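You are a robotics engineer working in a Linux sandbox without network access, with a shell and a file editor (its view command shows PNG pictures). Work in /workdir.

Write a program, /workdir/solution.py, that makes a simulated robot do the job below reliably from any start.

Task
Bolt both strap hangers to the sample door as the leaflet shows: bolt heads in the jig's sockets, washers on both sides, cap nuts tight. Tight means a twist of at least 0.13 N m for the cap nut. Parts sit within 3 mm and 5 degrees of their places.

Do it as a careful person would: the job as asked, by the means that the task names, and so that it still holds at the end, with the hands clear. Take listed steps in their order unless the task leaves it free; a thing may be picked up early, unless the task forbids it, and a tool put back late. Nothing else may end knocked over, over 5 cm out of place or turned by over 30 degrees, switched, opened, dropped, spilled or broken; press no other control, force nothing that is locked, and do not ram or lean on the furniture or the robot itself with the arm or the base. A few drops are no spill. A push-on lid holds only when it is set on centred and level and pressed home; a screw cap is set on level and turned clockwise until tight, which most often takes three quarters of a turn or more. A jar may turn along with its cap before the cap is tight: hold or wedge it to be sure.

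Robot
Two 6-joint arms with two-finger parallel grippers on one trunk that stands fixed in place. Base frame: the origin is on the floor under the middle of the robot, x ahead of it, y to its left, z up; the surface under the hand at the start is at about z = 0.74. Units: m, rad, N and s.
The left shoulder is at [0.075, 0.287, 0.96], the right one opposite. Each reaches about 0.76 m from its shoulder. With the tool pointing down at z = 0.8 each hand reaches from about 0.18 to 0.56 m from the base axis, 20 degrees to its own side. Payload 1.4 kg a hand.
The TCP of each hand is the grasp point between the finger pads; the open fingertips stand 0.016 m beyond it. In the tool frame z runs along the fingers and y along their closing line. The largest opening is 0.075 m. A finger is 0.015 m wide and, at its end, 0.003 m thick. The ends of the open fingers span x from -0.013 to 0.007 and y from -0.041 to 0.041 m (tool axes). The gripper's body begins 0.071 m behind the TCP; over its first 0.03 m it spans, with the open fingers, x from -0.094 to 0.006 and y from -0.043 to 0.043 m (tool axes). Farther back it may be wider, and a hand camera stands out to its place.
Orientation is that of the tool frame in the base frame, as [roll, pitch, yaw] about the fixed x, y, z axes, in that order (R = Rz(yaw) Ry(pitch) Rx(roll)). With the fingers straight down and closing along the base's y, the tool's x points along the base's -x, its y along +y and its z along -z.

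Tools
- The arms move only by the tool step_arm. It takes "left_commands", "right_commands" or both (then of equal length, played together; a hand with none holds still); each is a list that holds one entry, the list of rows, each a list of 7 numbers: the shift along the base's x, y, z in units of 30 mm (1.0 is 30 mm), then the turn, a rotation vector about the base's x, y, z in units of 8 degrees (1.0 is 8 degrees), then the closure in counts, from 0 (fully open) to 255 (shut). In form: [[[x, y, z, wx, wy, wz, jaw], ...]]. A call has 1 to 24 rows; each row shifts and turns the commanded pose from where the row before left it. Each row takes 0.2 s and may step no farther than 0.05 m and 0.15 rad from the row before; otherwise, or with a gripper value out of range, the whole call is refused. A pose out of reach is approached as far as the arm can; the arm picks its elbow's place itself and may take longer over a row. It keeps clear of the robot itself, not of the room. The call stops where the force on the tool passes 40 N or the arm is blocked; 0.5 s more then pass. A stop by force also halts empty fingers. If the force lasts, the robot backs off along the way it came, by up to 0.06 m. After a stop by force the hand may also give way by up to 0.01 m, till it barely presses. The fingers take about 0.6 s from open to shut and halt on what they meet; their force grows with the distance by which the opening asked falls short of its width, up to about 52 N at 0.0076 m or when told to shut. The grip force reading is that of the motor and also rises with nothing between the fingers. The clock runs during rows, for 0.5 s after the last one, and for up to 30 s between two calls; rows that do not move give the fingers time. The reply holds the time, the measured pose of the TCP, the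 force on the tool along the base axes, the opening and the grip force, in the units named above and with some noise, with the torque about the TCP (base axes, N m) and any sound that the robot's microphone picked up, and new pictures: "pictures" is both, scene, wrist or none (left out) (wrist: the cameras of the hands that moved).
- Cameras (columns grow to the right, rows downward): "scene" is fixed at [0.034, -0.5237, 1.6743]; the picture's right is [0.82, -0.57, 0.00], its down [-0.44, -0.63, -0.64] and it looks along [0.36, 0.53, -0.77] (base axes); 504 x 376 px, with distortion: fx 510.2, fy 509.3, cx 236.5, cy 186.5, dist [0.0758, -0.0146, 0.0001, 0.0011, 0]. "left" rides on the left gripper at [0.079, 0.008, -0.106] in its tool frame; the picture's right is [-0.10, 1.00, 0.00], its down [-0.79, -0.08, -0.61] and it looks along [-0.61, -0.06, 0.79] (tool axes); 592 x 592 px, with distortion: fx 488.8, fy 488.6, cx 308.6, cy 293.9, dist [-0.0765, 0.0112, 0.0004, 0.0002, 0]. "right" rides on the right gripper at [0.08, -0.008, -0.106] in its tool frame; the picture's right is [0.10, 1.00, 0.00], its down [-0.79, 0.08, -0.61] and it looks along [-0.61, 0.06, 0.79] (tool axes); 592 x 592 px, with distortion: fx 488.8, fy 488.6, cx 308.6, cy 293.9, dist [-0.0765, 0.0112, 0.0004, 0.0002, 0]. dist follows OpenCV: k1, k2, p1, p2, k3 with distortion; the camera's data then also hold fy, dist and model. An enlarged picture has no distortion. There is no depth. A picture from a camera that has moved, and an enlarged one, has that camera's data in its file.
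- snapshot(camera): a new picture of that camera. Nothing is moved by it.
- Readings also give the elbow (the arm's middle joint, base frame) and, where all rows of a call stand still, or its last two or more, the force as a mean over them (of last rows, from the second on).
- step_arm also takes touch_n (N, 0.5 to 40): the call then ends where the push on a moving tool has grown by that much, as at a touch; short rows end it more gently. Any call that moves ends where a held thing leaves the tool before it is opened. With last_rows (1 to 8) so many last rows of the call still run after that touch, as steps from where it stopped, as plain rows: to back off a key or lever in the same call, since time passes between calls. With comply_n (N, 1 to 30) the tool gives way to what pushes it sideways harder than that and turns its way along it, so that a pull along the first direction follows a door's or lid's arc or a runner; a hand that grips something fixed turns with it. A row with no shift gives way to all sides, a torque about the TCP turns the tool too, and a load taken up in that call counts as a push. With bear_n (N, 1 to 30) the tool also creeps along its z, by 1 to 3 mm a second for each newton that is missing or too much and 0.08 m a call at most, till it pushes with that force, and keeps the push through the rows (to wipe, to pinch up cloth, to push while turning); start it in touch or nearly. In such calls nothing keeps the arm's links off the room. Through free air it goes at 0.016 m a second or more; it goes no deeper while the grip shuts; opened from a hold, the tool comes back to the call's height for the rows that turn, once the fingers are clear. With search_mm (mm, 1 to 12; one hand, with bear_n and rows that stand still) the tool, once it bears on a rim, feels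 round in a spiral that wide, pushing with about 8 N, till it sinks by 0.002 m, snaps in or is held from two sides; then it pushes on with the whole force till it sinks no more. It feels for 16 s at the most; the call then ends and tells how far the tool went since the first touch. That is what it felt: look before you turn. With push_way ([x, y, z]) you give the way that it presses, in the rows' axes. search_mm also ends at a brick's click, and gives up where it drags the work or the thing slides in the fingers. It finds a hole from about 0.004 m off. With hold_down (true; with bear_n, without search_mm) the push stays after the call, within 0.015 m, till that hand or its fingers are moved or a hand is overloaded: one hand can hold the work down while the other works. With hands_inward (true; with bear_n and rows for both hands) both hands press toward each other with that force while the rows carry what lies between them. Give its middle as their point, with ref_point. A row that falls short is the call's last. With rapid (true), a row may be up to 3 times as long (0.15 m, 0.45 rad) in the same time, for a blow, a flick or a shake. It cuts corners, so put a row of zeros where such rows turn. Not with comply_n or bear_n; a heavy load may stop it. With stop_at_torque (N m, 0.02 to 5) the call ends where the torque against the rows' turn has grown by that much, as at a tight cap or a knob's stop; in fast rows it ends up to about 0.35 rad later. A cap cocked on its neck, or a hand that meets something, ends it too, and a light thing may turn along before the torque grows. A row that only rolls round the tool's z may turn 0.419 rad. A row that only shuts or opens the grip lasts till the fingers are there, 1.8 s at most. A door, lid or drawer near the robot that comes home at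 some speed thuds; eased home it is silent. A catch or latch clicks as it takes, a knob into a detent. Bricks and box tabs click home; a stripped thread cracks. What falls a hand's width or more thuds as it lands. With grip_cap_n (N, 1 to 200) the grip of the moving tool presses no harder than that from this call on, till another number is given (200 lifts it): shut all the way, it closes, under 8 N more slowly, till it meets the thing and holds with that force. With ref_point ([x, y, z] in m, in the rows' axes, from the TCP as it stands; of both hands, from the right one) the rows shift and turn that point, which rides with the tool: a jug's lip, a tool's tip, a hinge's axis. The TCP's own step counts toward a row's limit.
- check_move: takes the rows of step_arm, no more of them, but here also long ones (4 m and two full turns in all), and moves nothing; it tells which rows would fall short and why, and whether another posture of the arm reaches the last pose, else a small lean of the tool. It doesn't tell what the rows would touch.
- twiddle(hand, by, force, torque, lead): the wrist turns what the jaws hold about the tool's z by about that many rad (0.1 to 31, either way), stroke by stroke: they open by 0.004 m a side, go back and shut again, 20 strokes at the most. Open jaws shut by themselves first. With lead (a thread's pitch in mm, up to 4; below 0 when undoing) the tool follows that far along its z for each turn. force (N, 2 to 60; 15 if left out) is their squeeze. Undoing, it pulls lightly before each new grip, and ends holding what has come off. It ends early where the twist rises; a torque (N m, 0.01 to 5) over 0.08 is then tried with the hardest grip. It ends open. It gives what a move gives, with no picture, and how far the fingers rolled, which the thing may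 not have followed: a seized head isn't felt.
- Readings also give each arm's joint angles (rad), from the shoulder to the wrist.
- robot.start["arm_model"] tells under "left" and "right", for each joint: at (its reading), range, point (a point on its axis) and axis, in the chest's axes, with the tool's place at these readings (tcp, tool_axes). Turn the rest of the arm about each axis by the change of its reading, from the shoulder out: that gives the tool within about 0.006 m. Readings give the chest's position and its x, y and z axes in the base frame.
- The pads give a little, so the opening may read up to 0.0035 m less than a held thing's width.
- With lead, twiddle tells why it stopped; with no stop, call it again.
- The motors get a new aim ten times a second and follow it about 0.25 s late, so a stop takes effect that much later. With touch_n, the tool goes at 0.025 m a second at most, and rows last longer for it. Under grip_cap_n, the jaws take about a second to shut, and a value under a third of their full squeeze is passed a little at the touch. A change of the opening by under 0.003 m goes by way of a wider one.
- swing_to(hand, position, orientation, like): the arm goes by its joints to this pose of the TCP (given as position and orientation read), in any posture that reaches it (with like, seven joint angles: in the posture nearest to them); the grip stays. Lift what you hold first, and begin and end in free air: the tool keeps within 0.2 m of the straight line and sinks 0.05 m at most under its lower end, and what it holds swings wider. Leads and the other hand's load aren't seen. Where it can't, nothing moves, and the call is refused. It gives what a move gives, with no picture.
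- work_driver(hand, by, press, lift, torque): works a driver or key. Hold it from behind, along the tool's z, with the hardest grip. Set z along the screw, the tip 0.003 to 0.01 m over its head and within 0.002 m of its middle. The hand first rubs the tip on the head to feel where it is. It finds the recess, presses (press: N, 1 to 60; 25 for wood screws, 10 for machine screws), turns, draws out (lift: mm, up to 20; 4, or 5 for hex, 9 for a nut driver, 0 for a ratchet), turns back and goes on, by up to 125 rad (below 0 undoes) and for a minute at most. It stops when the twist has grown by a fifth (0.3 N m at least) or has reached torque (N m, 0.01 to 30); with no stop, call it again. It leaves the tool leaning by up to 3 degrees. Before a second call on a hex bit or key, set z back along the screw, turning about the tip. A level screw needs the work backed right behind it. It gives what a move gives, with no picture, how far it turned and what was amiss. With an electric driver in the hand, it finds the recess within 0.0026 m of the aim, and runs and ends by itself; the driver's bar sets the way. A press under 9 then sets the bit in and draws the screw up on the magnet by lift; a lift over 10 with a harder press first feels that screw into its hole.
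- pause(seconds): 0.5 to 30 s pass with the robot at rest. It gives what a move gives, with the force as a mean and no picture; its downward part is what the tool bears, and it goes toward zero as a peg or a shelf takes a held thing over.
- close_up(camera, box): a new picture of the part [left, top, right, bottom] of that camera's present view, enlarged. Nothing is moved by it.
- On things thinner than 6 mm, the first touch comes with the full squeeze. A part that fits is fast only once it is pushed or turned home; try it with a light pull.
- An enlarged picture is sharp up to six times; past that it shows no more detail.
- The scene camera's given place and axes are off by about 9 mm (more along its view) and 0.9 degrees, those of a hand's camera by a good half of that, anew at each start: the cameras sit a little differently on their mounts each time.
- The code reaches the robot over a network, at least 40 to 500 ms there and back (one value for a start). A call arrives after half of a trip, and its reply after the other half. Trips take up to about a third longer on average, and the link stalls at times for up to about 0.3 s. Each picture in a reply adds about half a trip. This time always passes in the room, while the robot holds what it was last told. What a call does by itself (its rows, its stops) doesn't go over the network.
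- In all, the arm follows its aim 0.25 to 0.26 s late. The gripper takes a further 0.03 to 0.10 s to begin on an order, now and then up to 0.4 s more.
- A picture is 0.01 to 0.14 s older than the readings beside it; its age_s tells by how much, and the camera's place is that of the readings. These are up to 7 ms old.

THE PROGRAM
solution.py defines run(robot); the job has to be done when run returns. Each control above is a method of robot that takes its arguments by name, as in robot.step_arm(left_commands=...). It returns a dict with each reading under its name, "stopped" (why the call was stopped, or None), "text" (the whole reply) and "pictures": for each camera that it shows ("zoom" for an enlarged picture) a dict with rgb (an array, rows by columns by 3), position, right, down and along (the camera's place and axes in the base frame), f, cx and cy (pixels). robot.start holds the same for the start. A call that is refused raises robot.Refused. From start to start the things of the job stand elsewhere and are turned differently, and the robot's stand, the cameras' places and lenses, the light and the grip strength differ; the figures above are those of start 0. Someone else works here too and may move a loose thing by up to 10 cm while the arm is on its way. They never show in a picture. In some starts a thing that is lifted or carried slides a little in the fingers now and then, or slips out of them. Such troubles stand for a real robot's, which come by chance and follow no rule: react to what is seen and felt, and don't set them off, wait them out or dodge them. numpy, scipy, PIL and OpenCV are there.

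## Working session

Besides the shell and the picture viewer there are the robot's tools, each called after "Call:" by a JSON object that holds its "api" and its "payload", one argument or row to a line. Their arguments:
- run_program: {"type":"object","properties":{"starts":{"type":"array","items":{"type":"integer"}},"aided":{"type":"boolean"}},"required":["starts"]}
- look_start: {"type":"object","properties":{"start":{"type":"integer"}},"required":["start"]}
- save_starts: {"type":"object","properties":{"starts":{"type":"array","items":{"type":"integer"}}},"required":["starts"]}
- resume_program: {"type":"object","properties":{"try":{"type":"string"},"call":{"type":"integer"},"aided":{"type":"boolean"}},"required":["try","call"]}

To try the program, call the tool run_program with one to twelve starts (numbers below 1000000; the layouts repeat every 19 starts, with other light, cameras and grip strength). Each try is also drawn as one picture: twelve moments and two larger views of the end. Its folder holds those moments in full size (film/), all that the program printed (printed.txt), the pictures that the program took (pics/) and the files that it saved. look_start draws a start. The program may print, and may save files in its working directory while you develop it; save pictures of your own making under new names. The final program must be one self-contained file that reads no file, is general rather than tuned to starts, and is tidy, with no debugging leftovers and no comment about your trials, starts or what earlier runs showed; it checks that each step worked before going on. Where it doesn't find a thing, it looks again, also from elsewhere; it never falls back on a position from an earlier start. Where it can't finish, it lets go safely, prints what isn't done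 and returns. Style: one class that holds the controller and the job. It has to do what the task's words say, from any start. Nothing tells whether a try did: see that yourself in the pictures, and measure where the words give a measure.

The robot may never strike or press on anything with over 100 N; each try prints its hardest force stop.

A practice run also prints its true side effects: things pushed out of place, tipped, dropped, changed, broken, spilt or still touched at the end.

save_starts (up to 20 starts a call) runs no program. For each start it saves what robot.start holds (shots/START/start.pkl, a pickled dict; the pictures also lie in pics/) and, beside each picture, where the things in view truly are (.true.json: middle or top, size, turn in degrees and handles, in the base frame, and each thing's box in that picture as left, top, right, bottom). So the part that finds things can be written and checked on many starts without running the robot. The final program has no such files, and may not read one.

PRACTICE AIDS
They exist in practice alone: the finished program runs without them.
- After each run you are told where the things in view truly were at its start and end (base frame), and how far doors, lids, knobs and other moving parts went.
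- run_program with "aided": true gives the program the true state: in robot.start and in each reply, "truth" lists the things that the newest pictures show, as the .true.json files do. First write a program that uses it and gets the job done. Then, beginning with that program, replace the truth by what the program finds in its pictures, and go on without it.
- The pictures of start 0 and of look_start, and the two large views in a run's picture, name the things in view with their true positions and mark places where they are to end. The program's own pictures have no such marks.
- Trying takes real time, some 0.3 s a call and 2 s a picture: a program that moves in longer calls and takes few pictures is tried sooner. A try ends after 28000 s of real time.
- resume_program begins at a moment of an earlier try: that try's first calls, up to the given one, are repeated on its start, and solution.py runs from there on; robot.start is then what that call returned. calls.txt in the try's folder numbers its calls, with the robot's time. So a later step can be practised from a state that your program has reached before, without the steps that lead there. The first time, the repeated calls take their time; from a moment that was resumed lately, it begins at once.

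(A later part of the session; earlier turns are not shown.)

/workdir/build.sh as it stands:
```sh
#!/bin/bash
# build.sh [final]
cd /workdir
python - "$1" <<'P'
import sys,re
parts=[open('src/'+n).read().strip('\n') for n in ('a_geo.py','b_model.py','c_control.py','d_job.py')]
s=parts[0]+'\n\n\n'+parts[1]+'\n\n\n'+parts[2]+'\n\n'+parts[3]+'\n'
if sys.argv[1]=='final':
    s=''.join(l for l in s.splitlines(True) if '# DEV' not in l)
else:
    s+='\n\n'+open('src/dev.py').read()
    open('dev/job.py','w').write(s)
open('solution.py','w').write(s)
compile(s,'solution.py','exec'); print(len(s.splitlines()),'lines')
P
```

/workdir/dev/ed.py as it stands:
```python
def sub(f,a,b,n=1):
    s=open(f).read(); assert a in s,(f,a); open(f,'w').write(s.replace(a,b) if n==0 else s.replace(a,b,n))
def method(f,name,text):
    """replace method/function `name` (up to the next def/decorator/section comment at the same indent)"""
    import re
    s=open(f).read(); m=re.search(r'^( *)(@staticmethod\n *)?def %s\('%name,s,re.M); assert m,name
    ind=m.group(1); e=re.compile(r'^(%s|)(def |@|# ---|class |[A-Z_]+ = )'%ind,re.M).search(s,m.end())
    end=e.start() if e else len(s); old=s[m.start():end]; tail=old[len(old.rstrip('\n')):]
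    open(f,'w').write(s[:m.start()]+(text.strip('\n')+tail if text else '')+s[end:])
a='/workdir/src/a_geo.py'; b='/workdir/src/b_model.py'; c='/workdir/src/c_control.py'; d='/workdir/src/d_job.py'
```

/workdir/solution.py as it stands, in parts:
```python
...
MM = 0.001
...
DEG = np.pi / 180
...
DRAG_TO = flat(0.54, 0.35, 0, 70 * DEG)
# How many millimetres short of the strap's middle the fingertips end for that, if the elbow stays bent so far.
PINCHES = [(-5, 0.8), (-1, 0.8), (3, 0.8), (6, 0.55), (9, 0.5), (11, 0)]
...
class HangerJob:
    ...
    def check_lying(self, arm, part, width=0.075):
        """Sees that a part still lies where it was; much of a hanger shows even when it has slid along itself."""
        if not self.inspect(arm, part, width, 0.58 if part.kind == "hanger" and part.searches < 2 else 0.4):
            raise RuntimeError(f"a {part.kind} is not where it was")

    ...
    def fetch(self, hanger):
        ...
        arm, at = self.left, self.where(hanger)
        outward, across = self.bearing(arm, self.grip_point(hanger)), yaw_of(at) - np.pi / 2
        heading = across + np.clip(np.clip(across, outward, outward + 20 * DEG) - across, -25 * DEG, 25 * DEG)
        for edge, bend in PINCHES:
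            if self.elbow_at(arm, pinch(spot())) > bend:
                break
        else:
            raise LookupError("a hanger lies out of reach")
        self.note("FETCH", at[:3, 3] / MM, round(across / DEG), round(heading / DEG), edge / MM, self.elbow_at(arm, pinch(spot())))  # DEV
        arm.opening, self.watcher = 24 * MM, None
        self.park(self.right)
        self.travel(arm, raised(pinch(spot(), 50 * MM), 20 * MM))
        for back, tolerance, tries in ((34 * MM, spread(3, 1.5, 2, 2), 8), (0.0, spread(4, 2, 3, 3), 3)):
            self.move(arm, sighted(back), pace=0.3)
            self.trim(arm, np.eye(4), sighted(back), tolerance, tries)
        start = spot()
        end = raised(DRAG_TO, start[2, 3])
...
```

```bash
cd /workdir; for s in 1018 1019 1020 1021 1022 1023 1024 1025 1026; do echo == $s; awk '/PUSH/{p=1} p' runs/025_start$s/log.txt | grep "PUSH\|FETCH\|SETBACK\|LAID\|FOUND\| trim\|hanger:0" | cut -c1-170 | grep -v "hanger:.*hanger:.*hanger:"; done
```

```text
== 1018
92 171s PUSH 9.0 39.0 gap 6.0
103 195s FOUND hanger [807.8  349.43 761.15] tilt 0
103 195s FETCH [807.8  349.43 761.15] -14 8 9000.0 0.5657020279402032
106 205s   pic 106 left f489 finger:0.85 table:0.00(no) hanger:0.79[-1.1,0.4,1.2]
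108 208s   pic 108 left f489 finger:0.84 table:0.00(no) hanger:0.75[-0.3,-0.4,-0.9]
109 209s  trim 1 [-1.3 -0.4 -2.  -0.1 -0.   0. ] -> [-1.2 -0.3 -1.3 -0.  -0.2  0. ]
110 209s   pic 110 left f489 finger:0.82 table:0.00(no) hanger:0.75[-0.1,0.1,-0.2]
112 212s   pic 112 left f489 finger:0.87 table:0.00(no) hanger:0.70[-0.9,-2.4,1.,]
113 214s  trim 1 [ 0.5 -1.9 -5.2 -0.1  0.4  0. ] -> [ 1.5  2.  -0.2 -0.4 -1.  -0.4]
126 239s FOUND hanger [519.65 309.93 761.99] tilt 0
126 239s LAID [ 6.96  2.78  0.17  0.06 -0.2   3.63]
== 1019
93 179s PUSH 11.0 18.0 gap 4.8999999999999995
105 204s FOUND hanger [846.8  380.77 759.41] tilt 1
105 204s FETCH [846.8  380.77 759.41] 25 25 11000.0 0.4488735642363781
108 215s   pic 108 left f489 finger:0.84 table:0.00(no) hanger:0.80[-1.6,4.3,1.,]
110 217s  trim 0 [ 0.1  0.6 -0.4  0.1 -0.  -0. ] -> [ 0.1  0.6 -0.4  0.1 -0.  -0. ]
110 217s   pic 110 left f489 finger:0.72 table:0.00(no) hanger:0.77[-0.2,-1.1,-1.2]
111 217s   pic 111 left f489 finger:0.72 table:0.00(no) hanger:0.77[,0.,-0.1,0.,]
113 220s   pic 113 left f489 finger:0.87 table:0.00(no) hanger:0.79[-0.1,-0.3,-1.,]
114 223s  trim 1 [-1.3 -0.8 -4.3 -0.   0.2 -0.1] -> [ 0.9 -0.   1.1  0.2 -1.3  0.1]
127 248s FOUND hanger [538.54 299.41 762.01] tilt 0
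127 248s LAID [ 5.07  0.19  0.28 -0.04  0.16  5.3 ]
== 1020
93 173s PUSH 7.0 32.0 gap 4.8
104 198s FOUND hanger [808.65 353.68 761.41] tilt 0
104 198s FETCH [808.65 353.68 761.41] -9 9 9000.0 0.5908854816371119
107 208s SETBACK a hanger is not where it was
107 208s   pic 107 left f489 finger:0.85 table:0.00(no) hanger:0.11(no)
114 221s FOUND hanger [781.89 385.82 760.56] tilt 1
114 221s FETCH [781.89 385.82 760.56] 37 31 -5000.0 1.1979034019705934
117 237s   pic 117 left f489 finger:0.85 table:0.00(no) hanger:0.79[-0.6,-0.,-0.4]
119 240s  trim 0 [ 0.6  0.7 -0.1  0.1 -0.2  0.2] -> [ 0.6  0.7 -0.1  0.1 -0.2  0.2]
119 240s   pic 119 left f489 finger:0.82 table:0.00(no) hanger:0.77[-0.2,-0.7,-2.,]
120 240s   pic 120 left f489 finger:0.83 table:0.00(no) hanger:0.78[,0.,,0.,-0.4]
122 242s  trim 0 [-0.3 -0.8 -0.3  0.1 -0.1  0.1] -> [-0.3 -0.8 -0.3  0.1 -0.1  0.1]
122 242s   pic 122 left f489 finger:0.88 table:0.00(no) hanger:0.80[-0.1,-1.2,-3.6]
135 269s FOUND hanger [523.23 302.97 762.  ] tilt 0
135 269s LAID [ 1.43 -0.2   0.31 -0.01  0.29  7.1 ]
== 1021
91 212s PUSH 9.0 32.0 gap 5.1000000000000005
103 241s FOUND hanger [850.3  390.02 760.47] tilt 0
103 241s FETCH [850.3  390.02 760.47] 24 24 11000.0 0.5247701532975165
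106 254s   pic 106 left f489 finger:0.88 table:0.00(no) hanger:0.79[-1.,,1.6,0.3]
108 257s  trim 0 [-0.9  2.2  0.1 -0.1 -0.2  0.1] -> [-0.9  2.2  0.1 -0.1 -0.2  0.1]
108 257s   pic 108 left f489 finger:0.71 table:0.00(no) hanger:0.78[,0.1,-0.2,-0.9]
109 257s   pic 109 left f489 finger:0.73 table:0.00(no) hanger:0.77[,0.,,0.,-0.1]
111 261s  trim 0 [ 0.   0.3 -0.5 -0.1 -0.3  0.2] -> [ 0.   0.3 -0.5 -0.1 -0.3  0.2]
111 261s   pic 111 left f489 finger:0.89 table:0.00(no) hanger:0.76[-0.3,-0.4,-0.8]
124 293s FOUND hanger [547.47 297.56 762.  ] tilt 0
124 293s LAID [15.07 -1.81  0.22  0.08  0.18 10.22]
== 1022
92 185s PUSH 11.0 55.0 gap 5.0
103 210s FOUND hanger [827.94 376.53 762.55] tilt 2
103 210s FETCH [827.94 376.53 762.55] 16 16 6000.0 0.6099039408991502
106 221s   pic 106 left f489 finger:0.87 table:0.00(no) hanger:0.82[,1.,-2.3,2.5]
108 223s  trim 0 [-0.3  0.5  0.2  0.2 -0.1  0. ] -> [-0.3  0.5  0.2  0.2 -0.1  0. ]
108 223s   pic 108 left f489 finger:0.69 table:0.00(no) hanger:0.74[-0.4,-0.8,-1.7]
109 223s   pic 109 left f489 finger:0.68 table:0.00(no) hanger:0.74[,0.,,0.1,-0.3]
111 227s   pic 111 left f489 finger:0.85 table:0.00(no) hanger:0.65[-1.6,-2.,,0.4]
112 229s  trim 1 [-1.   0.9 -7.4 -0.4  0.8  0.5] -> [ 1.   0.9 -1.5 -0.2 -0.7  0.3]
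125 256s FOUND hanger [538.74 298.89 762.  ] tilt 0
125 256s LAID [12.02 -2.54  0.88 -0.03  0.06  8.2 ]
== 1023
89 193s PUSH 7.0 63.0 gap 4.8
100 220s FOUND hanger [801.27 352.79 748.65] tilt 11
100 220s FETCH [801.27 352.79 748.65] 0 9 6000.0 0.6623013522695854
103 232s   pic 103 left f489 finger:0.84 table:0.00(no) hanger:0.79[-0.1,-0.9,2.2]
105 235s  trim 0 [ 0.8  0.1  0.5  0.2 -0.2  0.1] -> [ 0.8  0.1  0.5  0.2 -0.2  0.1]
105 235s   pic 105 left f489 finger:0.61 table:0.00(no) hanger:0.72[-0.1,-0.1,0.3]
106 235s   pic 106 left f489 finger:0.62 table:0.00(no) hanger:0.72[,0.,-0.,,0.2]
108 239s SETBACK a hanger is not where it was
108 239s   pic 108 left f489 finger:0.86 table:0.00(no) hanger:0.21(no)
115 254s FOUND hanger [810.17 355.55 761.85] tilt 1
115 254s FETCH [810.17 355.55 761.85] 3 9 9000.0 0.5905804354717463
118 270s   pic 118 left f489 finger:0.84 table:0.00(no) hanger:0.81[,0.,-0.5,0.3]
120 273s  trim 0 [ 0.4 -0.7  1.4  0.3 -0.5 -0.1] -> [ 0.4 -0.7  1.4  0.3 -0.5 -0.1]
120 273s   pic 120 left f489 finger:0.78 table:0.00(no) hanger:0.74[-0.1,0.1,-0.4]
121 273s   pic 121 left f489 finger:0.80 table:0.00(no) hanger:0.74[,0.1,0.,-0.,]
123 277s   pic 123 left f489 finger:0.86 table:0.00(no) hanger:0.77[-0.7,-0.7,1.7]
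124 279s  trim 1 [-1.7 -0.3 -9.2 -0.4  0.8  0.2] -> [ 1.3  0.4 -1.  -0.4 -1.3  0.2]
136 306s FOUND hanger [532.26 300.48 762.  ] tilt 0
136 306s LAID [ 5.67 -0.51  0.38  0.13  0.08  4.47]
== 1024
95 214s PUSH 9.0 59.0 gap 4.8999999999999995
106 242s FOUND hanger [830.53 385.48 760.35] tilt 0
106 242s FETCH [830.53 385.48 760.35] 20 20 6000.0 0.654549704056622
109 254s   pic 109 left f489 finger:0.85 table:0.00(no) hanger:0.76[-1.,,1.5,2.3]
111 257s   pic 111 left f489 finger:0.81 table:0.00(no) hanger:0.76[,0.2,-0.5,-0.5]
112 260s  trim 1 [-0.9  0.1 -3.   0.  -0.1  0. ] -> [-0.3  0.3 -0.7  0.1 -0.8  0. ]
113 260s   pic 113 left f489 finger:0.68 table:0.00(no) hanger:0.76[-0.4,0.,-0.1]
115 264s SETBACK a hanger is not where it was
115 264s   pic 115 left f489 finger:0.56 table:0.00(no) hanger:0.10(no)
123 281s FOUND hanger [829.19 384.09 747.14] tilt 10
123 281s FETCH [829.19 384.09 747.14] 23 23 6000.0 0.6978434356286717
126 293s   pic 126 left f489 finger:0.86 table:0.00(no) hanger:0.77[-1.1,-0.2,2.4]
128 296s  trim 0 [ 0.4  0.9  0.2  0.  -0.2  0.2] -> [ 0.4  0.9  0.2  0.  -0.2  0.2]
128 296s   pic 128 left f489 finger:0.67 table:0.00(no) hanger:0.69[-0.4,-1.5,-0.4]
129 296s   pic 129 left f489 finger:0.69 table:0.00(no) hanger:0.70[-0.,-0.1,0.2]
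131 301s   pic 131 left f489 finger:0.87 table:0.00(no) hanger:0.76[,0.1,-1.8,0.5]
134 308s  trim 3 [ 1.2 -0.7 -6.2 -0.1  0.4 -0.1] -> [ 0.7  0.4  0.1  0.3 -1.2  0.2]
146 336s FOUND hanger [541.14 304.29 762.  ] tilt 0
146 336s LAID [14.15  1.95 15.27 -8.2   4.57  7.78]
== 1025
87 175s PUSH 11.0 72.0 gap 5.8999999999999995
98 200s FOUND hanger [830.43 358.16 760.65] tilt 1
98 200s FETCH [830.43 358.16 760.65] 5 9 11000.0 0.4706114769505301
101 210s   pic 101 left f489 finger:0.85 table:0.00(no) hanger:0.79[-0.4,1.9,-0.7]
103 212s  trim 0 [-0.4 -0.  -1.1 -0.  -0.   0.2] -> [-0.4 -0.  -1.1 -0.  -0.   0.2]
103 212s   pic 103 left f489 finger:0.84 table:0.00(no) hanger:0.78[-0.2,-1.3,-1.6]
104 212s   pic 104 left f489 finger:0.84 table:0.00(no) hanger:0.77[,0.1,0.,-0.4]
106 215s   pic 106 left f489 finger:0.87 table:0.00(no) hanger:0.61[-0.9,1.,,1.9]
107 218s  trim 1 [-0.9  2.2 -2.4 -0.1  0.1  0.4] -> [-0.4  1.4 -0.1 -0.2 -0.4 -0.1]
108 220s SETBACK a hanger is not in the hand
115 234s FOUND hanger [843.72 357.78 747.4 ] tilt 10
== 1026
92 184s PUSH 7.0 33.0 gap 4.8
103 209s FOUND hanger [815.27 341.22 760.37] tilt 1
103 209s FETCH [815.27 341.22 760.37] 1 8 9000.0 0.6035222169312818
106 220s   pic 106 left f489 finger:0.82 table:0.00(no) hanger:0.80[-0.6,1.8,-1.1]
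108 222s   pic 108 left f489 finger:0.78 table:0.00(no) hanger:0.76[-0.2,-0.4,-0.8]
109 224s  trim 1 [ 0.6 -0.7  2.3  0.4 -0.5 -0.1] -> [-0.7 -0.7 -1.4  0.1  0.4  0.1]
110 224s   pic 110 left f489 finger:0.69 table:0.00(no) hanger:0.77[0.1,0.5,0.4]
112 227s  trim 0 [ 1.3 -0.1 -1.4  0.1 -0.1  0. ] -> [ 1.3 -0.1 -1.4  0.1 -0.1  0. ]
112 227s   pic 112 left f489 finger:0.86 table:0.00(no) hanger:0.78[-0.4,-0.3,0.3]
125 254s FOUND hanger [528.2  300.17 762.  ] tilt 0
125 254s LAID [ 3.4  -1.35  0.18  0.1   0.03  2.65]
```

```bash
cd /workdir && python - <<'E'
import sys; sys.path.insert(0,'dev')
from ed import *
sub(d,"0.58 if part.kind","0.56 if part.kind")
sub(d,"round(heading / DEG), edge / MM,","round(heading / DEG), edge,")
sub(b,"# How many millimetres short of the strap's middle the fingertips end for that, if the elbow stays bent so far.",
      "# The pinches for that, deepest first: millimetres short of the strap's middle, and the elbow's least bend.")
E
./build.sh final && python tmp/lint.py && diff final_024.py solution.py; cp solution.py final_026.py; rm -rf src_026; cp -r src src_026
```

```text
1917 lines
once: ['__init__']
undefined: set()
classes ['HangerJob'] self attrs undefined: set()
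[]
674a675,676
> # The pinches for that, deepest first: millimetres short of the strap's middle, and the elbow's least bend.
> PINCHES = [(-5, 0.8), (-1, 0.8), (3, 0.8), (6, 0.55), (9, 0.5), (11, 0)]
1341a1344,1348
>     def check_lying(self, arm, part, width=0.075):
>         """Sees that a part still lies where it was; much of a hanger shows even when it has slid along itself."""
>         if not self.inspect(arm, part, width, 0.56 if part.kind == "hanger" and part.searches < 2 else 0.4):
>             raise RuntimeError(f"a {part.kind} is not where it was")
> 
1390,1391c1397
<         if not self.inspect(arm, part, 0.14):
<             raise RuntimeError(f"a {part.kind} is not where it was")
---
>         self.check_lying(arm, part, 0.14)
1397,1398c1403
<             if not self.inspect(arm, part):
<                 raise RuntimeError(f"a {part.kind} is not where it was")
---
>             self.check_lying(arm, part)
1569c1574
<             return flat(*apply(self.where(hanger), (50 * MM, edge, 2.2 * MM)), heading + np.pi / 2)
---
>             return flat(*apply(self.where(hanger), np.array([50, edge, 2.2]) * MM), heading + np.pi / 2)
1572,1573c1577
<             if not self.look(arm.camera, hanger):
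<                 raise RuntimeError("a hanger is not where it was")
---
>             self.check_lying(arm, hanger)
1579,1580c1583,1584
<         for edge in np.array([-5, -1, 3, 6]) * MM:
<             if self.elbow_at(arm, pinch(spot())) > 0.8:
---
>         for edge, bend in PINCHES:
>             if self.elbow_at(arm, pinch(spot())) > bend:
1582c1586
<         if not self.elbow_at(arm, pinch(spot())):
---
>         else:
```

Call:
{"api": "run_program", "payload": {
  "starts": [95,96,97,98,99,100,101,102,103,104,105,106]
}}

```text
start 95: the program ran to its end; ended at 2821 s after 1223 calls; force stops 0; side effects: none; picture: runs/026_start95/film.png
truly, at the start (base frame, m): sample door middle [0.398, 0.349, 0.77], turned -89.0 degrees; strap hanger middle [0.697, 0.378, 0.756], turned 1.0 degrees; strap hanger middle [0.782, 0.379, 0.756], turned 1.0 degrees; door bolt middle [0.578, -0.137, 0.77], turned -77.0 degrees; black washer middle [0.519, -0.146, 0.762], turned -81.0 degrees; black washer middle [0.465, -0.155, 0.762], turned -81.0 degrees; door bolt middle [0.586, -0.184, 0.77], turned -90.0 degrees; black washer middle [0.527, -0.194, 0.762], turned -81.0 degrees; black washer middle [0.472, -0.203, 0.762], turned -81.0 degrees; door bolt middle [0.594, -0.232, 0.77], turned -67.0 degrees; black washer middle [0.534, -0.241, 0.762], turned -81.0 degrees; black washer middle [0.48, -0.25, 0.762], turned -81.0 degrees; door bolt middle [0.601, -0.279, 0.77], turned -83.0 degrees; black washer middle [0.542, -0.289, 0.762], turned -81.0 degrees; black washer middle [0.487, -0.297, 0.762], turned -81.0 degrees; cap nut middle [0.411, -0.164, 0.762], turned -81.0 degrees
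truly, at the end (base frame, m): sample door middle [0.518, 0.055, 0.787], turned -90.0 degrees; strap hanger middle [0.607, -0.046, 0.779], turned -90.0 degrees; strap hanger middle [0.607, 0.155, 0.779], turned -90.0 degrees; black washer middle [0.533, 0.155, 0.791], turned -42.0 degrees; black washer middle [0.593, 0.155, 0.791], turned -37.0 degrees; black washer middle [0.593, -0.045, 0.791], turned -64.0 degrees; black washer middle [0.533, -0.045, 0.791], turned -60.0 degrees; cap nut middle [0.593, 0.155, 0.802], turned 22.0 degrees; cap nut middle [0.533, 0.155, 0.802], turned 81.0 degrees; cap nut middle [0.533, -0.045, 0.802], turned 68.0 degrees; cap nut middle [0.593, -0.045, 0.802], turned 64.0 degrees; middle plank middle [0.538, -0.379, 0.747], turned -90.0 degrees; bolt board middle [0.505, -0.222, 0.752], turned -81.0 degrees; knob plank middle [0.542, -0.452, 0.747], turned -91.0 degrees; edge plank middle [0.538, -0.525, 0.747], turned -89.0 degrees; middle plank middle [0.542, -0.598, 0.747], turned -90.0 degrees
Setback: a washer is not in the hand.
A nut is tight after 5.7 turns; the twist read 0.54 N m.
A nut is tight after 5.7 turns; the twist read 0.49 N m.
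A nut is tight after 5.7 turns; the twist read 0.56 N m.
A nut is tight after 5.7 turns; the twist read 0.46 N m.
Both hangers are bolted on, and all four nuts are tight.

start 96: the program ran to its end; ended at 2664 s after 1267 calls; force stops 0; side effects: none; picture: runs/026_start96/film.png
truly, at the start (base frame, m): sample door middle [0.406, 0.348, 0.77], turned -103.0 degrees; strap hanger middle [0.68, 0.39, 0.756], turned -4.0 degrees; strap hanger middle [0.764, 0.384, 0.756], turned -4.0 degrees; door bolt middle [0.565, -0.111, 0.77], turned -76.0 degrees; black washer middle [0.506, -0.122, 0.762], turned -80.0 degrees; black washer middle [0.452, -0.131, 0.762], turned -80.0 degrees; door bolt middle [0.573, -0.159, 0.77], turned -89.0 degrees; black washer middle [0.514, -0.169, 0.762], turned -80.0 degrees; black washer middle [0.46, -0.178, 0.762], turned -80.0 degrees; door bolt middle [0.582, -0.206, 0.77], turned -66.0 degrees; black washer middle [0.522, -0.216, 0.762], turned -80.0 degrees; black washer middle [0.468, -0.226, 0.762], turned -80.0 degrees; door bolt middle [0.59, -0.253, 0.77], turned -82.0 degrees; black washer middle [0.531, -0.264, 0.762], turned -80.0 degrees; black washer middle [0.476, -0.273, 0.762], turned -80.0 degrees; cap nut middle [0.398, -0.141, 0.762], turned -80.0 degrees
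truly, at the end (base frame, m): sample door middle [0.518, 0.055, 0.787], turned -90.0 degrees; strap hanger middle [0.607, -0.045, 0.779], turned -90.0 degrees; strap hanger middle [0.607, 0.155, 0.779], turned -90.0 degrees; black washer middle [0.533, 0.155, 0.791], turned -40.0 degrees; black washer middle [0.593, 0.155, 0.791], turned -40.0 degrees; black washer middle [0.593, -0.045, 0.791], turned -66.0 degrees; black washer middle [0.533, -0.045, 0.791], turned -64.0 degrees; cap nut middle [0.593, 0.155, 0.802], turned 85.0 degrees; cap nut middle [0.533, 0.155, 0.802], turned 12.0 degrees; cap nut middle [0.533, -0.045, 0.802], turned 69.0 degrees; cap nut middle [0.593, -0.045, 0.802], turned 64.0 degrees; middle plank middle [0.538, -0.379, 0.747], turned -90.0 degrees; bolt board middle [0.494, -0.197, 0.752], turned -80.0 degrees; knob plank middle [0.542, -0.452, 0.747], turned -91.0 degrees; edge plank middle [0.538, -0.525, 0.747], turned -89.0 degrees; middle plank middle [0.542, -0.598, 0.747], turned -90.0 degrees
A nut is tight after 5.7 turns; the twist read 0.54 N m.
Setback: a nut is not where it was.
A nut is tight after 5.7 turns; the twist read 0.49 N m.
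Setback: the left arm was stopped: stopped in row 8 (left hand): the held thing left the tool; the commanded pose is now the measured one.
A nut is tight after 5.7 turns; the twist read 0.43 N m.
A nut is tight after 5.8 turns; the twist read 0.54 N m.
Both hangers are bolted on, and all four nuts are tight.

start 97: the program ran to its end; ended at 2635 s after 1135 calls; force stops 0; side effects: none; picture: runs/026_start97/film.png
truly, at the start (base frame, m): sample door middle [0.446, 0.341, 0.77], turned -97.0 degrees; strap hanger middle [0.711, 0.419, 0.756], turned 3.0 degrees; strap hanger middle [0.795, 0.424, 0.756], turned 3.0 degrees; door bolt middle [0.495, -0.124, 0.77], turned -77.0 degrees; black washer middle [0.436, -0.133, 0.762], turned -81.0 degrees; black washer middle [0.382, -0.142, 0.762], turned -81.0 degrees; door bolt middle [0.503, -0.171, 0.77], turned -90.0 degrees; black washer middle [0.444, -0.181, 0.762], turned -81.0 degrees; black washer middle [0.39, -0.19, 0.762], turned -81.0 degrees; door bolt middle [0.511, -0.218, 0.77], turned -67.0 degrees; black washer middle [0.452, -0.228, 0.762], turned -81.0 degrees; black washer middle [0.397, -0.237, 0.762], turned -81.0 degrees; door bolt middle [0.519, -0.266, 0.77], turned -83.0 degrees; black washer middle [0.46, -0.276, 0.762], turned -81.0 degrees; black washer middle [0.405, -0.285, 0.762], turned -81.0 degrees; cap nut middle [0.328, -0.151, 0.762], turned -81.0 degrees
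truly, at the end (base frame, m): sample door middle [0.518, 0.055, 0.787], turned -90.0 degrees; strap hanger middle [0.607, -0.045, 0.779], turned -90.0 degrees; strap hanger middle [0.607, 0.155, 0.779], turned -90.0 degrees; black washer middle [0.533, 0.155, 0.791], turned -43.0 degrees; black washer middle [0.593, 0.155, 0.791], turned -41.0 degrees; black washer middle [0.593, -0.045, 0.791], turned -69.0 degrees; black washer middle [0.532, -0.045, 0.791], turned -65.0 degrees; cap nut middle [0.593, 0.155, 0.802], turned 27.0 degrees; cap nut middle [0.533, 0.155, 0.802], turned 15.0 degrees; cap nut middle [0.533, -0.045, 0.802], turned 66.0 degrees; cap nut middle [0.593, -0.045, 0.802], turned 61.0 degrees; bolt board middle [0.423, -0.208, 0.752], turned -81.0 degrees; middle plank middle [0.538, -0.379, 0.747], turned -90.0 degrees; knob plank middle [0.542, -0.452, 0.747], turned -91.0 degrees; edge plank middle [0.538, -0.525, 0.747], turned -89.0 degrees; middle plank middle [0.542, -0.598, 0.747], turned -90.0 degrees
Setback: a hanger is not where it was.
A nut is tight after 5.7 turns; the twist read 0.58 N m.
A nut is tight after 5.7 turns; the twist read 0.54 N m.
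A nut is tight after 5.7 turns; the twist read 0.45 N m.
A nut is tight after 5.7 turns; the twist read 0.57 N m.
Both hangers are bolted on, and all four nuts are tight.

start 98: the program ran to its end; ended at 2547 s after 1310 calls; force stops 0; side effects: none; picture: runs/026_start98/film.png
truly, at the start (base frame, m): sample door middle [0.503, 0.385, 0.77], turned -85.0 degrees; strap hanger middle [0.675, 0.391, 0.756], turned 7.0 degrees; strap hanger middle [0.759, 0.401, 0.756], turned 7.0 degrees; door bolt middle [0.604, -0.142, 0.77], turned -84.0 degrees; black washer middle [0.544, -0.144, 0.762], turned -88.0 degrees; black washer middle [0.489, -0.145, 0.762], turned -88.0 degrees; door bolt middle [0.605, -0.19, 0.77], turned -97.0 degrees; black washer middle [0.545, -0.192, 0.762], turned -88.0 degrees; black washer middle [0.49, -0.193, 0.762], turned -88.0 degrees; door bolt middle [0.607, -0.238, 0.77], turned -74.0 degrees; black washer middle [0.547, -0.24, 0.762], turned -88.0 degrees; black washer middle [0.492, -0.241, 0.762], turned -88.0 degrees; door bolt middle [0.608, -0.286, 0.77], turned -90.0 degrees; black washer middle [0.548, -0.288, 0.762], turned -88.0 degrees; black washer middle [0.493, -0.289, 0.762], turned -88.0 degrees; cap nut middle [0.434, -0.147, 0.762], turned -88.0 degrees
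truly, at the end (base frame, m): sample door middle [0.518, 0.055, 0.787], turned -90.0 degrees; strap hanger middle [0.607, -0.045, 0.779], turned -89.0 degrees; strap hanger middle [0.607, 0.155, 0.779], turned -90.0 degrees; black washer middle [0.593, 0.155, 0.791], turned -37.0 degrees; black washer middle [0.533, 0.155, 0.791], turned -66.0 degrees; black washer middle [0.593, -0.045, 0.791], turned -71.0 degrees; black washer middle [0.533, -0.045, 0.791], turned -71.0 degrees; cap nut middle [0.593, 0.155, 0.802], turned 21.0 degrees; cap nut middle [0.533, 0.155, 0.802], turned 76.0 degrees; cap nut middle [0.533, -0.045, 0.802], turned 6.0 degrees; cap nut middle [0.593, -0.045, 0.802], turned 63.0 degrees; middle plank middle [0.538, -0.379, 0.747], turned -90.0 degrees; knob plank middle [0.542, -0.452, 0.747], turned -91.0 degrees; bolt board middle [0.521, -0.216, 0.752], turned -88.0 degrees; edge plank middle [0.538, -0.525, 0.747], turned -89.0 degrees; middle plank middle [0.542, -0.598, 0.747], turned -90.0 degrees
Setback: a washer is not where it was.
Setback: a nut is not on its bolt.
A nut is tight after 5.6 turns; the twist read 0.51 N m.
A nut is tight after 5.7 turns; the twist read 0.53 N m.
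A nut is tight after 5.7 turns; the twist read 0.48 N m.
A nut is tight after 5.7 turns; the twist read 0.62 N m.
Both hangers are bolted on, and all four nuts are tight.

start 99: the program ran to its end; ended at 3065 s after 1300 calls; force stops 0; side effects: none; picture: runs/026_start99/film.png
truly, at the start (base frame, m): sample door middle [0.529, 0.354, 0.77], turned -92.0 degrees; strap hanger middle [0.702, 0.385, 0.756], turned 12.0 degrees; strap hanger middle [0.785, 0.403, 0.756], turned 12.0 degrees; door bolt middle [0.577, -0.16, 0.77], turned -87.0 degrees; black washer middle [0.517, -0.159, 0.762], turned -91.0 degrees; black washer middle [0.462, -0.158, 0.762], turned -91.0 degrees; door bolt middle [0.576, -0.208, 0.77], turned -100.0 degrees; black washer middle [0.516, -0.207, 0.762], turned -91.0 degrees; black washer middle [0.461, -0.206, 0.762], turned -91.0 degrees; door bolt middle [0.576, -0.256, 0.77], turned -77.0 degrees; black washer middle [0.516, -0.255, 0.762], turned -91.0 degrees; black washer middle [0.461, -0.254, 0.762], turned -91.0 degrees; door bolt middle [0.575, -0.304, 0.77], turned -93.0 degrees; black washer middle [0.515, -0.303, 0.762], turned -91.0 degrees; cap nut middle [0.407, -0.157, 0.762], turned -91.0 degrees; cap nut middle [0.406, -0.205, 0.762], turned -74.0 degrees
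truly, at the end (base frame, m): sample door middle [0.518, 0.055, 0.787], turned -90.0 degrees; strap hanger middle [0.607, -0.045, 0.779], turned -90.0 degrees; strap hanger middle [0.607, 0.155, 0.779], turned -91.0 degrees; black washer middle [0.594, 0.155, 0.791], turned -47.0 degrees; black washer middle [0.533, 0.155, 0.791], turned -41.0 degrees; black washer middle [0.593, -0.045, 0.791], turned -72.0 degrees; black washer middle [0.533, -0.045, 0.791], turned -72.0 degrees; cap nut middle [0.593, 0.155, 0.802], turned 0.0 degrees; cap nut middle [0.533, 0.155, 0.802], turned 81.0 degrees; cap nut middle [0.533, -0.045, 0.802], turned 10.0 degrees; cap nut middle [0.593, -0.045, 0.802], turned 64.0 degrees; bolt board middle [0.491, -0.231, 0.752], turned -91.0 degrees; middle plank middle [0.538, -0.379, 0.747], turned -90.0 degrees; knob plank middle [0.542, -0.452, 0.747], turned -91.0 degrees; edge plank middle [0.538, -0.525, 0.747], turned -89.0 degrees; middle plank middle [0.542, -0.598, 0.747], turned -90.0 degrees
Setback: the left arm was stopped: stopped in row 8 (left hand): the held thing left the tool; the commanded pose is now the measured one.
A nut is tight after 5.7 turns; the twist read 0.59 N m.
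Setback: a nut is not where it was.
A nut is tight after 5.7 turns; the twist read 0.45 N m.
A nut is tight after 5.8 turns; the twist read 0.56 N m.
A nut is tight after 5.7 turns; the twist read 0.46 N m.
Both hangers are bolted on, and all four nuts are tight.

start 100: the program ran to its end; ended at 2420 s after 1215 calls; force stops 0; side effects: none; picture: runs/026_start100/film.png
truly, at the start (base frame, m): sample door middle [0.517, 0.341, 0.77], turned -96.0 degrees; strap hanger middle [0.709, 0.389, 0.756], turned -3.0 degrees; strap hanger middle [0.794, 0.386, 0.756], turned -3.0 degrees; door bolt middle [0.546, -0.126, 0.77], turned -81.0 degrees; black washer middle [0.486, -0.131, 0.762], turned -85.0 degrees; black washer middle [0.431, -0.136, 0.762], turned -85.0 degrees; door bolt middle [0.55, -0.174, 0.77], turned -94.0 degrees; black washer middle [0.49, -0.179, 0.762], turned -85.0 degrees; black washer middle [0.435, -0.184, 0.762], turned -85.0 degrees; door bolt middle [0.554, -0.222, 0.77], turned -71.0 degrees; black washer middle [0.494, -0.227, 0.762], turned -85.0 degrees; black washer middle [0.44, -0.232, 0.762], turned -85.0 degrees; door bolt middle [0.558, -0.27, 0.77], turned -87.0 degrees; black washer middle [0.499, -0.275, 0.762], turned -85.0 degrees; black washer middle [0.444, -0.28, 0.762], turned -85.0 degrees; cap nut middle [0.376, -0.141, 0.762], turned -85.0 degrees
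truly, at the end (base frame, m): sample door middle [0.518, 0.055, 0.787], turned -90.0 degrees; strap hanger middle [0.607, -0.045, 0.779], turned -90.0 degrees; strap hanger middle [0.607, 0.155, 0.779], turned -90.0 degrees; black washer middle [0.533, 0.155, 0.791], turned -47.0 degrees; black washer middle [0.593, 0.155, 0.791], turned -38.0 degrees; black washer middle [0.593, -0.045, 0.791], turned -71.0 degrees; black washer middle [0.533, -0.045, 0.791], turned -70.0 degrees; cap nut middle [0.593, 0.155, 0.802], turned 26.0 degrees; cap nut middle [0.533, 0.155, 0.802], turned 12.0 degrees; cap nut middle [0.533, -0.045, 0.802], turned 4.0 degrees; cap nut middle [0.593, -0.045, 0.802], turned 62.0 degrees; bolt board middle [0.467, -0.205, 0.752], turned -85.0 degrees; middle plank middle [0.538, -0.379, 0.747], turned -90.0 degrees; knob plank middle [0.542, -0.452, 0.747], turned -91.0 degrees; edge plank middle [0.538, -0.525, 0.747], turned -89.0 degrees; middle plank middle [0.542, -0.598, 0.747], turned -90.0 degrees
A nut is tight after 5.7 turns; the twist read 0.52 N m.
A nut is tight after 5.7 turns; the twist read 0.52 N m.
A nut is tight after 5.7 turns; the twist read 0.45 N m.
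A nut is tight after 5.8 turns; the twist read 0.63 N m.
Both hangers are bolted on, and all four nuts are tight.

start 101: the program ran to its end; ended at 2446 s after 1144 calls; force stops 0; side effects: none; picture: runs/026_start101/film.png
truly, at the start (base frame, m): sample door middle [0.438, 0.361, 0.77], turned -100.0 degrees; strap hanger middle [0.707, 0.423, 0.756], turned 1.0 degrees; strap hanger middle [0.792, 0.424, 0.756], turned 1.0 degrees; door bolt middle [0.497, -0.131, 0.77], turned -83.0 degrees; black washer middle [0.437, -0.134, 0.762], turned -87.0 degrees; black washer middle [0.382, -0.137, 0.762], turned -87.0 degrees; door bolt middle [0.499, -0.179, 0.77], turned -96.0 degrees; black washer middle [0.439, -0.182, 0.762], turned -87.0 degrees; black washer middle [0.384, -0.185, 0.762], turned -87.0 degrees; door bolt middle [0.502, -0.227, 0.77], turned -73.0 degrees; black washer middle [0.442, -0.23, 0.762], turned -87.0 degrees; black washer middle [0.387, -0.233, 0.762], turned -87.0 degrees; door bolt middle [0.504, -0.275, 0.77], turned -89.0 degrees; black washer middle [0.444, -0.278, 0.762], turned -87.0 degrees; black washer middle [0.389, -0.281, 0.762], turned -87.0 degrees; cap nut middle [0.327, -0.14, 0.762], turned -87.0 degrees
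truly, at the end (base frame, m): sample door middle [0.518, 0.055, 0.787], turned -90.0 degrees; strap hanger middle [0.607, -0.045, 0.779], turned -90.0 degrees; strap hanger middle [0.607, 0.155, 0.779], turned -90.0 degrees; black washer middle [0.533, 0.155, 0.791], turned -53.0 degrees; black washer middle [0.593, 0.155, 0.791], turned -29.0 degrees; black washer middle [0.593, -0.045, 0.791], turned -73.0 degrees; black washer middle [0.533, -0.045, 0.791], turned -75.0 degrees; cap nut middle [0.593, 0.155, 0.802], turned 0.0 degrees; cap nut middle [0.533, 0.155, 0.802], turned 15.0 degrees; cap nut middle [0.533, -0.045, 0.802], turned 9.0 degrees; cap nut middle [0.593, -0.045, 0.802], turned 66.0 degrees; bolt board middle [0.415, -0.207, 0.752], turned -87.0 degrees; middle plank middle [0.538, -0.379, 0.747], turned -90.0 degrees; knob plank middle [0.542, -0.452, 0.747], turned -91.0 degrees; edge plank middle [0.538, -0.525, 0.747], turned -89.0 degrees; middle plank middle [0.542, -0.598, 0.747], turned -90.0 degrees
A nut is tight after 5.7 turns; the twist read 0.47 N m.
A nut is tight after 5.7 turns; the twist read 0.54 N m.
A nut is tight after 5.8 turns; the twist read 0.50 N m.
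A nut is tight after 5.7 turns; the twist read 0.52 N m.
Both hangers are bolted on, and all four nuts are tight.

start 102: the program ran to its end; ended at 2837 s after 1238 calls; force stops 0; side effects: none; picture: runs/026_start102/film.png
truly, at the start (base frame, m): sample door middle [0.433, 0.361, 0.77], turned -101.0 degrees; strap hanger middle [0.683, 0.392, 0.756], turned 4.0 degrees; strap hanger middle [0.768, 0.399, 0.756], turned 4.0 degrees; door bolt middle [0.587, -0.118, 0.77], turned -83.0 degrees; black washer middle [0.527, -0.121, 0.762], turned -87.0 degrees; black washer middle [0.472, -0.124, 0.762], turned -87.0 degrees; door bolt middle [0.589, -0.165, 0.77], turned -96.0 degrees; black washer middle [0.529, -0.169, 0.762], turned -87.0 degrees; black washer middle [0.474, -0.172, 0.762], turned -87.0 degrees; door bolt middle [0.592, -0.213, 0.77], turned -73.0 degrees; black washer middle [0.532, -0.217, 0.762], turned -87.0 degrees; black washer middle [0.477, -0.22, 0.762], turned -87.0 degrees; door bolt middle [0.594, -0.261, 0.77], turned -89.0 degrees; black washer middle [0.535, -0.265, 0.762], turned -87.0 degrees; black washer middle [0.48, -0.268, 0.762], turned -87.0 degrees; cap nut middle [0.417, -0.127, 0.762], turned -87.0 degrees
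truly, at the end (base frame, m): sample door middle [0.518, 0.055, 0.787], turned -90.0 degrees; strap hanger middle [0.606, -0.046, 0.779], turned -90.0 degrees; strap hanger middle [0.607, 0.155, 0.779], turned -90.0 degrees; black washer middle [0.533, 0.155, 0.791], turned -44.0 degrees; black washer middle [0.593, 0.155, 0.791], turned -40.0 degrees; black washer middle [0.593, -0.045, 0.791], turned -81.0 degrees; black washer middle [0.532, -0.045, 0.791], turned -74.0 degrees; cap nut middle [0.593, 0.155, 0.802], turned 24.0 degrees; cap nut middle [0.533, 0.155, 0.802], turned 17.0 degrees; cap nut middle [0.533, -0.045, 0.802], turned 9.0 degrees; cap nut middle [0.593, -0.045, 0.802], turned 66.0 degrees; middle plank middle [0.538, -0.379, 0.747], turned -90.0 degrees; knob plank middle [0.542, -0.452, 0.747], turned -91.0 degrees; bolt board middle [0.505, -0.194, 0.752], turned -87.0 degrees; edge plank middle [0.538, -0.525, 0.747], turned -89.0 degrees; middle plank middle [0.542, -0.598, 0.747], turned -90.0 degrees
Setback: a washer is not where it was.
A nut is tight after 5.7 turns; the twist read 0.46 N m.
A nut is tight after 5.7 turns; the twist read 0.48 N m.
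A nut is tight after 5.7 turns; the twist read 0.47 N m.
A nut is tight after 5.7 turns; the twist read 0.48 N m.
Both hangers are bolted on, and all four nuts are tight.

start 103: the program ran to its end; ended at 2311 s after 1162 calls; force stops 0; side effects: none; picture: runs/026_start103/film.png
truly, at the start (base frame, m): sample door middle [0.401, 0.366, 0.77], turned -93.0 degrees; strap hanger middle [0.704, 0.403, 0.756], turned -4.0 degrees; strap hanger middle [0.788, 0.397, 0.756], turned -4.0 degrees; door bolt middle [0.527, -0.138, 0.77], turned -75.0 degrees; black washer middle [0.468, -0.15, 0.762], turned -79.0 degrees; black washer middle [0.414, -0.16, 0.762], turned -79.0 degrees; door bolt middle [0.536, -0.185, 0.77], turned -88.0 degrees; black washer middle [0.478, -0.197, 0.762], turned -79.0 degrees; black washer middle [0.424, -0.207, 0.762], turned -79.0 degrees; door bolt middle [0.546, -0.233, 0.77], turned -65.0 degrees; black washer middle [0.487, -0.244, 0.762], turned -79.0 degrees; black washer middle [0.433, -0.254, 0.762], turned -79.0 degrees; door bolt middle [0.555, -0.28, 0.77], turned -81.0 degrees; black washer middle [0.496, -0.291, 0.762], turned -79.0 degrees; black washer middle [0.442, -0.301, 0.762], turned -79.0 degrees; cap nut middle [0.36, -0.17, 0.762], turned -79.0 degrees
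truly, at the end (base frame, m): sample door middle [0.518, 0.055, 0.787], turned -90.0 degrees; strap hanger middle [0.607, -0.046, 0.779], turned -90.0 degrees; strap hanger middle [0.607, 0.155, 0.779], turned -90.0 degrees; black washer middle [0.533, 0.155, 0.791], turned -18.0 degrees; black washer middle [0.593, 0.155, 0.791], turned -42.0 degrees; black washer middle [0.593, -0.045, 0.791], turned -63.0 degrees; black washer middle [0.533, -0.045, 0.791], turned -60.0 degrees; cap nut middle [0.593, 0.155, 0.802], turned 24.0 degrees; cap nut middle [0.533, 0.155, 0.802], turned 15.0 degrees; cap nut middle [0.533, -0.045, 0.802], turned 66.0 degrees; cap nut middle [0.593, -0.045, 0.802], turned 58.0 degrees; bolt board middle [0.457, -0.225, 0.752], turned -79.0 degrees; middle plank middle [0.538, -0.379, 0.747], turned -90.0 degrees; knob plank middle [0.542, -0.452, 0.747], turned -91.0 degrees; edge plank middle [0.538, -0.525, 0.747], turned -89.0 degrees; middle plank middle [0.542, -0.598, 0.747], turned -90.0 degrees
A nut is tight after 5.7 turns; the twist read 0.61 N m.
A nut is tight after 5.7 turns; the twist read 0.49 N m.
A nut is tight after 5.7 turns; the twist read 0.50 N m.
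A nut is tight after 5.7 turns; the twist read 0.51 N m.
Both hangers are bolted on, and all four nuts are tight.

start 104: the program ran to its end; ended at 2397 s after 1272 calls; force stops 0; side effects: none; picture: runs/026_start104/film.png
truly, at the start (base frame, m): sample door middle [0.434, 0.332, 0.77], turned -72.0 degrees; strap hanger middle [0.706, 0.4, 0.756], turned 0.0 degrees; strap hanger middle [0.791, 0.401, 0.756], turned 0.0 degrees; door bolt middle [0.593, -0.16, 0.77], turned -85.0 degrees; black washer middle [0.533, -0.162, 0.762], turned -89.0 degrees; black washer middle [0.478, -0.163, 0.762], turned -89.0 degrees; door bolt middle [0.595, -0.208, 0.77], turned -98.0 degrees; black washer middle [0.535, -0.21, 0.762], turned -89.0 degrees; black washer middle [0.48, -0.211, 0.762], turned -89.0 degrees; door bolt middle [0.596, -0.256, 0.77], turned -75.0 degrees; black washer middle [0.536, -0.258, 0.762], turned -89.0 degrees; black washer middle [0.481, -0.259, 0.762], turned -89.0 degrees; door bolt middle [0.597, -0.304, 0.77], turned -91.0 degrees; black washer middle [0.537, -0.306, 0.762], turned -89.0 degrees; black washer middle [0.482, -0.307, 0.762], turned -89.0 degrees; cap nut middle [0.424, -0.164, 0.762], turned -89.0 degrees
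truly, at the end (base frame, m): sample door middle [0.517, 0.055, 0.787], turned -90.0 degrees; strap hanger middle [0.607, -0.045, 0.779], turned -90.0 degrees; strap hanger middle [0.606, 0.154, 0.779], turned -90.0 degrees; black washer middle [0.593, 0.154, 0.791], turned -41.0 degrees; black washer middle [0.533, 0.155, 0.791], turned -40.0 degrees; black washer middle [0.593, -0.045, 0.791], turned -70.0 degrees; black washer middle [0.533, -0.045, 0.791], turned -68.0 degrees; cap nut middle [0.593, 0.155, 0.802], turned 19.0 degrees; cap nut middle [0.533, 0.155, 0.802], turned 81.0 degrees; cap nut middle [0.533, -0.045, 0.802], turned 66.0 degrees; cap nut middle [0.593, -0.045, 0.802], turned 63.0 degrees; middle plank middle [0.538, -0.379, 0.747], turned -90.0 degrees; bolt board middle [0.51, -0.234, 0.752], turned -89.0 degrees; knob plank middle [0.542, -0.452, 0.747], turned -91.0 degrees; edge plank middle [0.538, -0.525, 0.747], turned -89.0 degrees; middle plank middle [0.542, -0.598, 0.747], turned -90.0 degrees
A nut is tight after 5.7 turns; the twist read 0.47 N m.
A nut is tight after 5.7 turns; the twist read 0.57 N m.
A nut is tight after 5.7 turns; the twist read 0.49 N m.
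Setback: a nut is not where it was.
A nut is tight after 5.7 turns; the twist read 0.50 N m.
Both hangers are bolted on, and all four nuts are tight.

start 105: the program ran to its end; ended at 2513 s after 1278 calls; force stops 0; side effects: none; picture: runs/026_start105/film.png
truly, at the start (base frame, m): sample door middle [0.515, 0.326, 0.77], turned -87.0 degrees; strap hanger middle [0.713, 0.398, 0.756], turned 11.0 degrees; strap hanger middle [0.796, 0.414, 0.756], turned 11.0 degrees; door bolt middle [0.629, -0.173, 0.77], turned -102.0 degrees; black washer middle [0.571, -0.157, 0.762], turned -106.0 degrees; black washer middle [0.518, -0.142, 0.762], turned -106.0 degrees; door bolt middle [0.616, -0.219, 0.77], turned -115.0 degrees; black washer middle [0.558, -0.203, 0.762], turned -106.0 degrees; black washer middle [0.505, -0.188, 0.762], turned -106.0 degrees; door bolt middle [0.603, -0.265, 0.77], turned -92.0 degrees; black washer middle [0.545, -0.249, 0.762], turned -106.0 degrees; black washer middle [0.492, -0.235, 0.762], turned -106.0 degrees; door bolt middle [0.59, -0.312, 0.77], turned -108.0 degrees; black washer middle [0.532, -0.295, 0.762], turned -106.0 degrees; black washer middle [0.479, -0.281, 0.762], turned -106.0 degrees; cap nut middle [0.465, -0.127, 0.762], turned -106.0 degrees
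truly, at the end (base frame, m): sample door middle [0.518, 0.055, 0.787], turned -90.0 degrees; strap hanger middle [0.607, -0.045, 0.779], turned -90.0 degrees; strap hanger middle [0.607, 0.155, 0.779], turned -90.0 degrees; black washer middle [0.593, 0.154, 0.791], turned -44.0 degrees; black washer middle [0.533, -0.045, 0.791], turned -88.0 degrees; black washer middle [0.533, 0.155, 0.791], turned -45.0 degrees; black washer middle [0.593, -0.045, 0.791], turned -83.0 degrees; cap nut middle [0.593, 0.155, 0.802], turned 20.0 degrees; cap nut middle [0.533, 0.155, 0.802], turned 80.0 degrees; cap nut middle [0.533, -0.045, 0.802], turned 6.0 degrees; cap nut middle [0.593, -0.045, 0.802], turned 67.0 degrees; middle plank middle [0.538, -0.379, 0.747], turned -90.0 degrees; knob plank middle [0.542, -0.452, 0.747], turned -91.0 degrees; bolt board middle [0.527, -0.219, 0.752], turned -106.0 degrees; edge plank middle [0.538, -0.525, 0.747], turned -89.0 degrees; middle plank middle [0.542, -0.598, 0.747], turned -90.0 degrees
Setback: a hanger is not where it was.
A nut is tight after 5.7 turns; the twist read 0.53 N m.
A nut is tight after 5.7 turns; the twist read 0.47 N m.
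A nut is tight after 5.7 turns; the twist read 0.60 N m.
A nut is tight after 5.7 turns; the twist read 0.51 N m.
Both hangers are bolted on, and all four nuts are tight.

start 106: the program ran to its end; ended at 2281 s after 1188 calls; force stops 0; side effects: none; picture: runs/026_start106/film.png
truly, at the start (base frame, m): sample door middle [0.494, 0.374, 0.77], turned -96.0 degrees; strap hanger middle [0.695, 0.414, 0.756], turned -16.0 degrees; strap hanger middle [0.777, 0.39, 0.756], turned -16.0 degrees; door bolt middle [0.565, -0.158, 0.77], turned -89.0 degrees; black washer middle [0.505, -0.154, 0.762], turned -93.0 degrees; black washer middle [0.45, -0.151, 0.762], turned -93.0 degrees; door bolt middle [0.563, -0.206, 0.77], turned -102.0 degrees; black washer middle [0.503, -0.202, 0.762], turned -93.0 degrees; black washer middle [0.448, -0.199, 0.762], turned -93.0 degrees; door bolt middle [0.56, -0.253, 0.77], turned -79.0 degrees; black washer middle [0.5, -0.25, 0.762], turned -93.0 degrees; black washer middle [0.445, -0.247, 0.762], turned -93.0 degrees; door bolt middle [0.557, -0.301, 0.77], turned -95.0 degrees; black washer middle [0.497, -0.298, 0.762], turned -93.0 degrees; black washer middle [0.442, -0.295, 0.762], turned -93.0 degrees; cap nut middle [0.396, -0.148, 0.762], turned -93.0 degrees
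truly, at the end (base frame, m): sample door middle [0.517, 0.055, 0.787], turned -90.0 degrees; strap hanger middle [0.606, -0.045, 0.779], turned -90.0 degrees; strap hanger middle [0.606, 0.155, 0.779], turned -90.0 degrees; black washer middle [0.593, 0.155, 0.791], turned -39.0 degrees; black washer middle [0.533, -0.045, 0.791], turned -86.0 degrees; black washer middle [0.593, -0.045, 0.791], turned -76.0 degrees; black washer middle [0.533, 0.155, 0.791], turned -41.0 degrees; cap nut middle [0.593, 0.155, 0.802], turned 24.0 degrees; cap nut middle [0.533, 0.155, 0.802], turned 17.0 degrees; cap nut middle [0.533, -0.045, 0.802], turned 8.0 degrees; cap nut middle [0.593, -0.045, 0.802], turned 50.0 degrees; bolt board middle [0.476, -0.225, 0.752], turned -93.0 degrees; middle plank middle [0.538, -0.379, 0.747], turned -90.0 degrees; knob plank middle [0.542, -0.452, 0.747], turned -91.0 degrees; edge plank middle [0.538, -0.525, 0.747], turned -89.0 degrees; middle plank middle [0.542, -0.598, 0.747], turned -90.0 degrees
Setback: a door is not where it was.
A nut is tight after 5.8 turns; the twist read 0.49 N m.
A nut is tight after 5.7 turns; the twist read 0.45 N m.
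A nut is tight after 5.7 turns; the twist read 0.48 N m.
A nut is tight after 5.7 turns; the twist read 0.47 N m.
Both hangers are bolted on, and all four nuts are tight.
```

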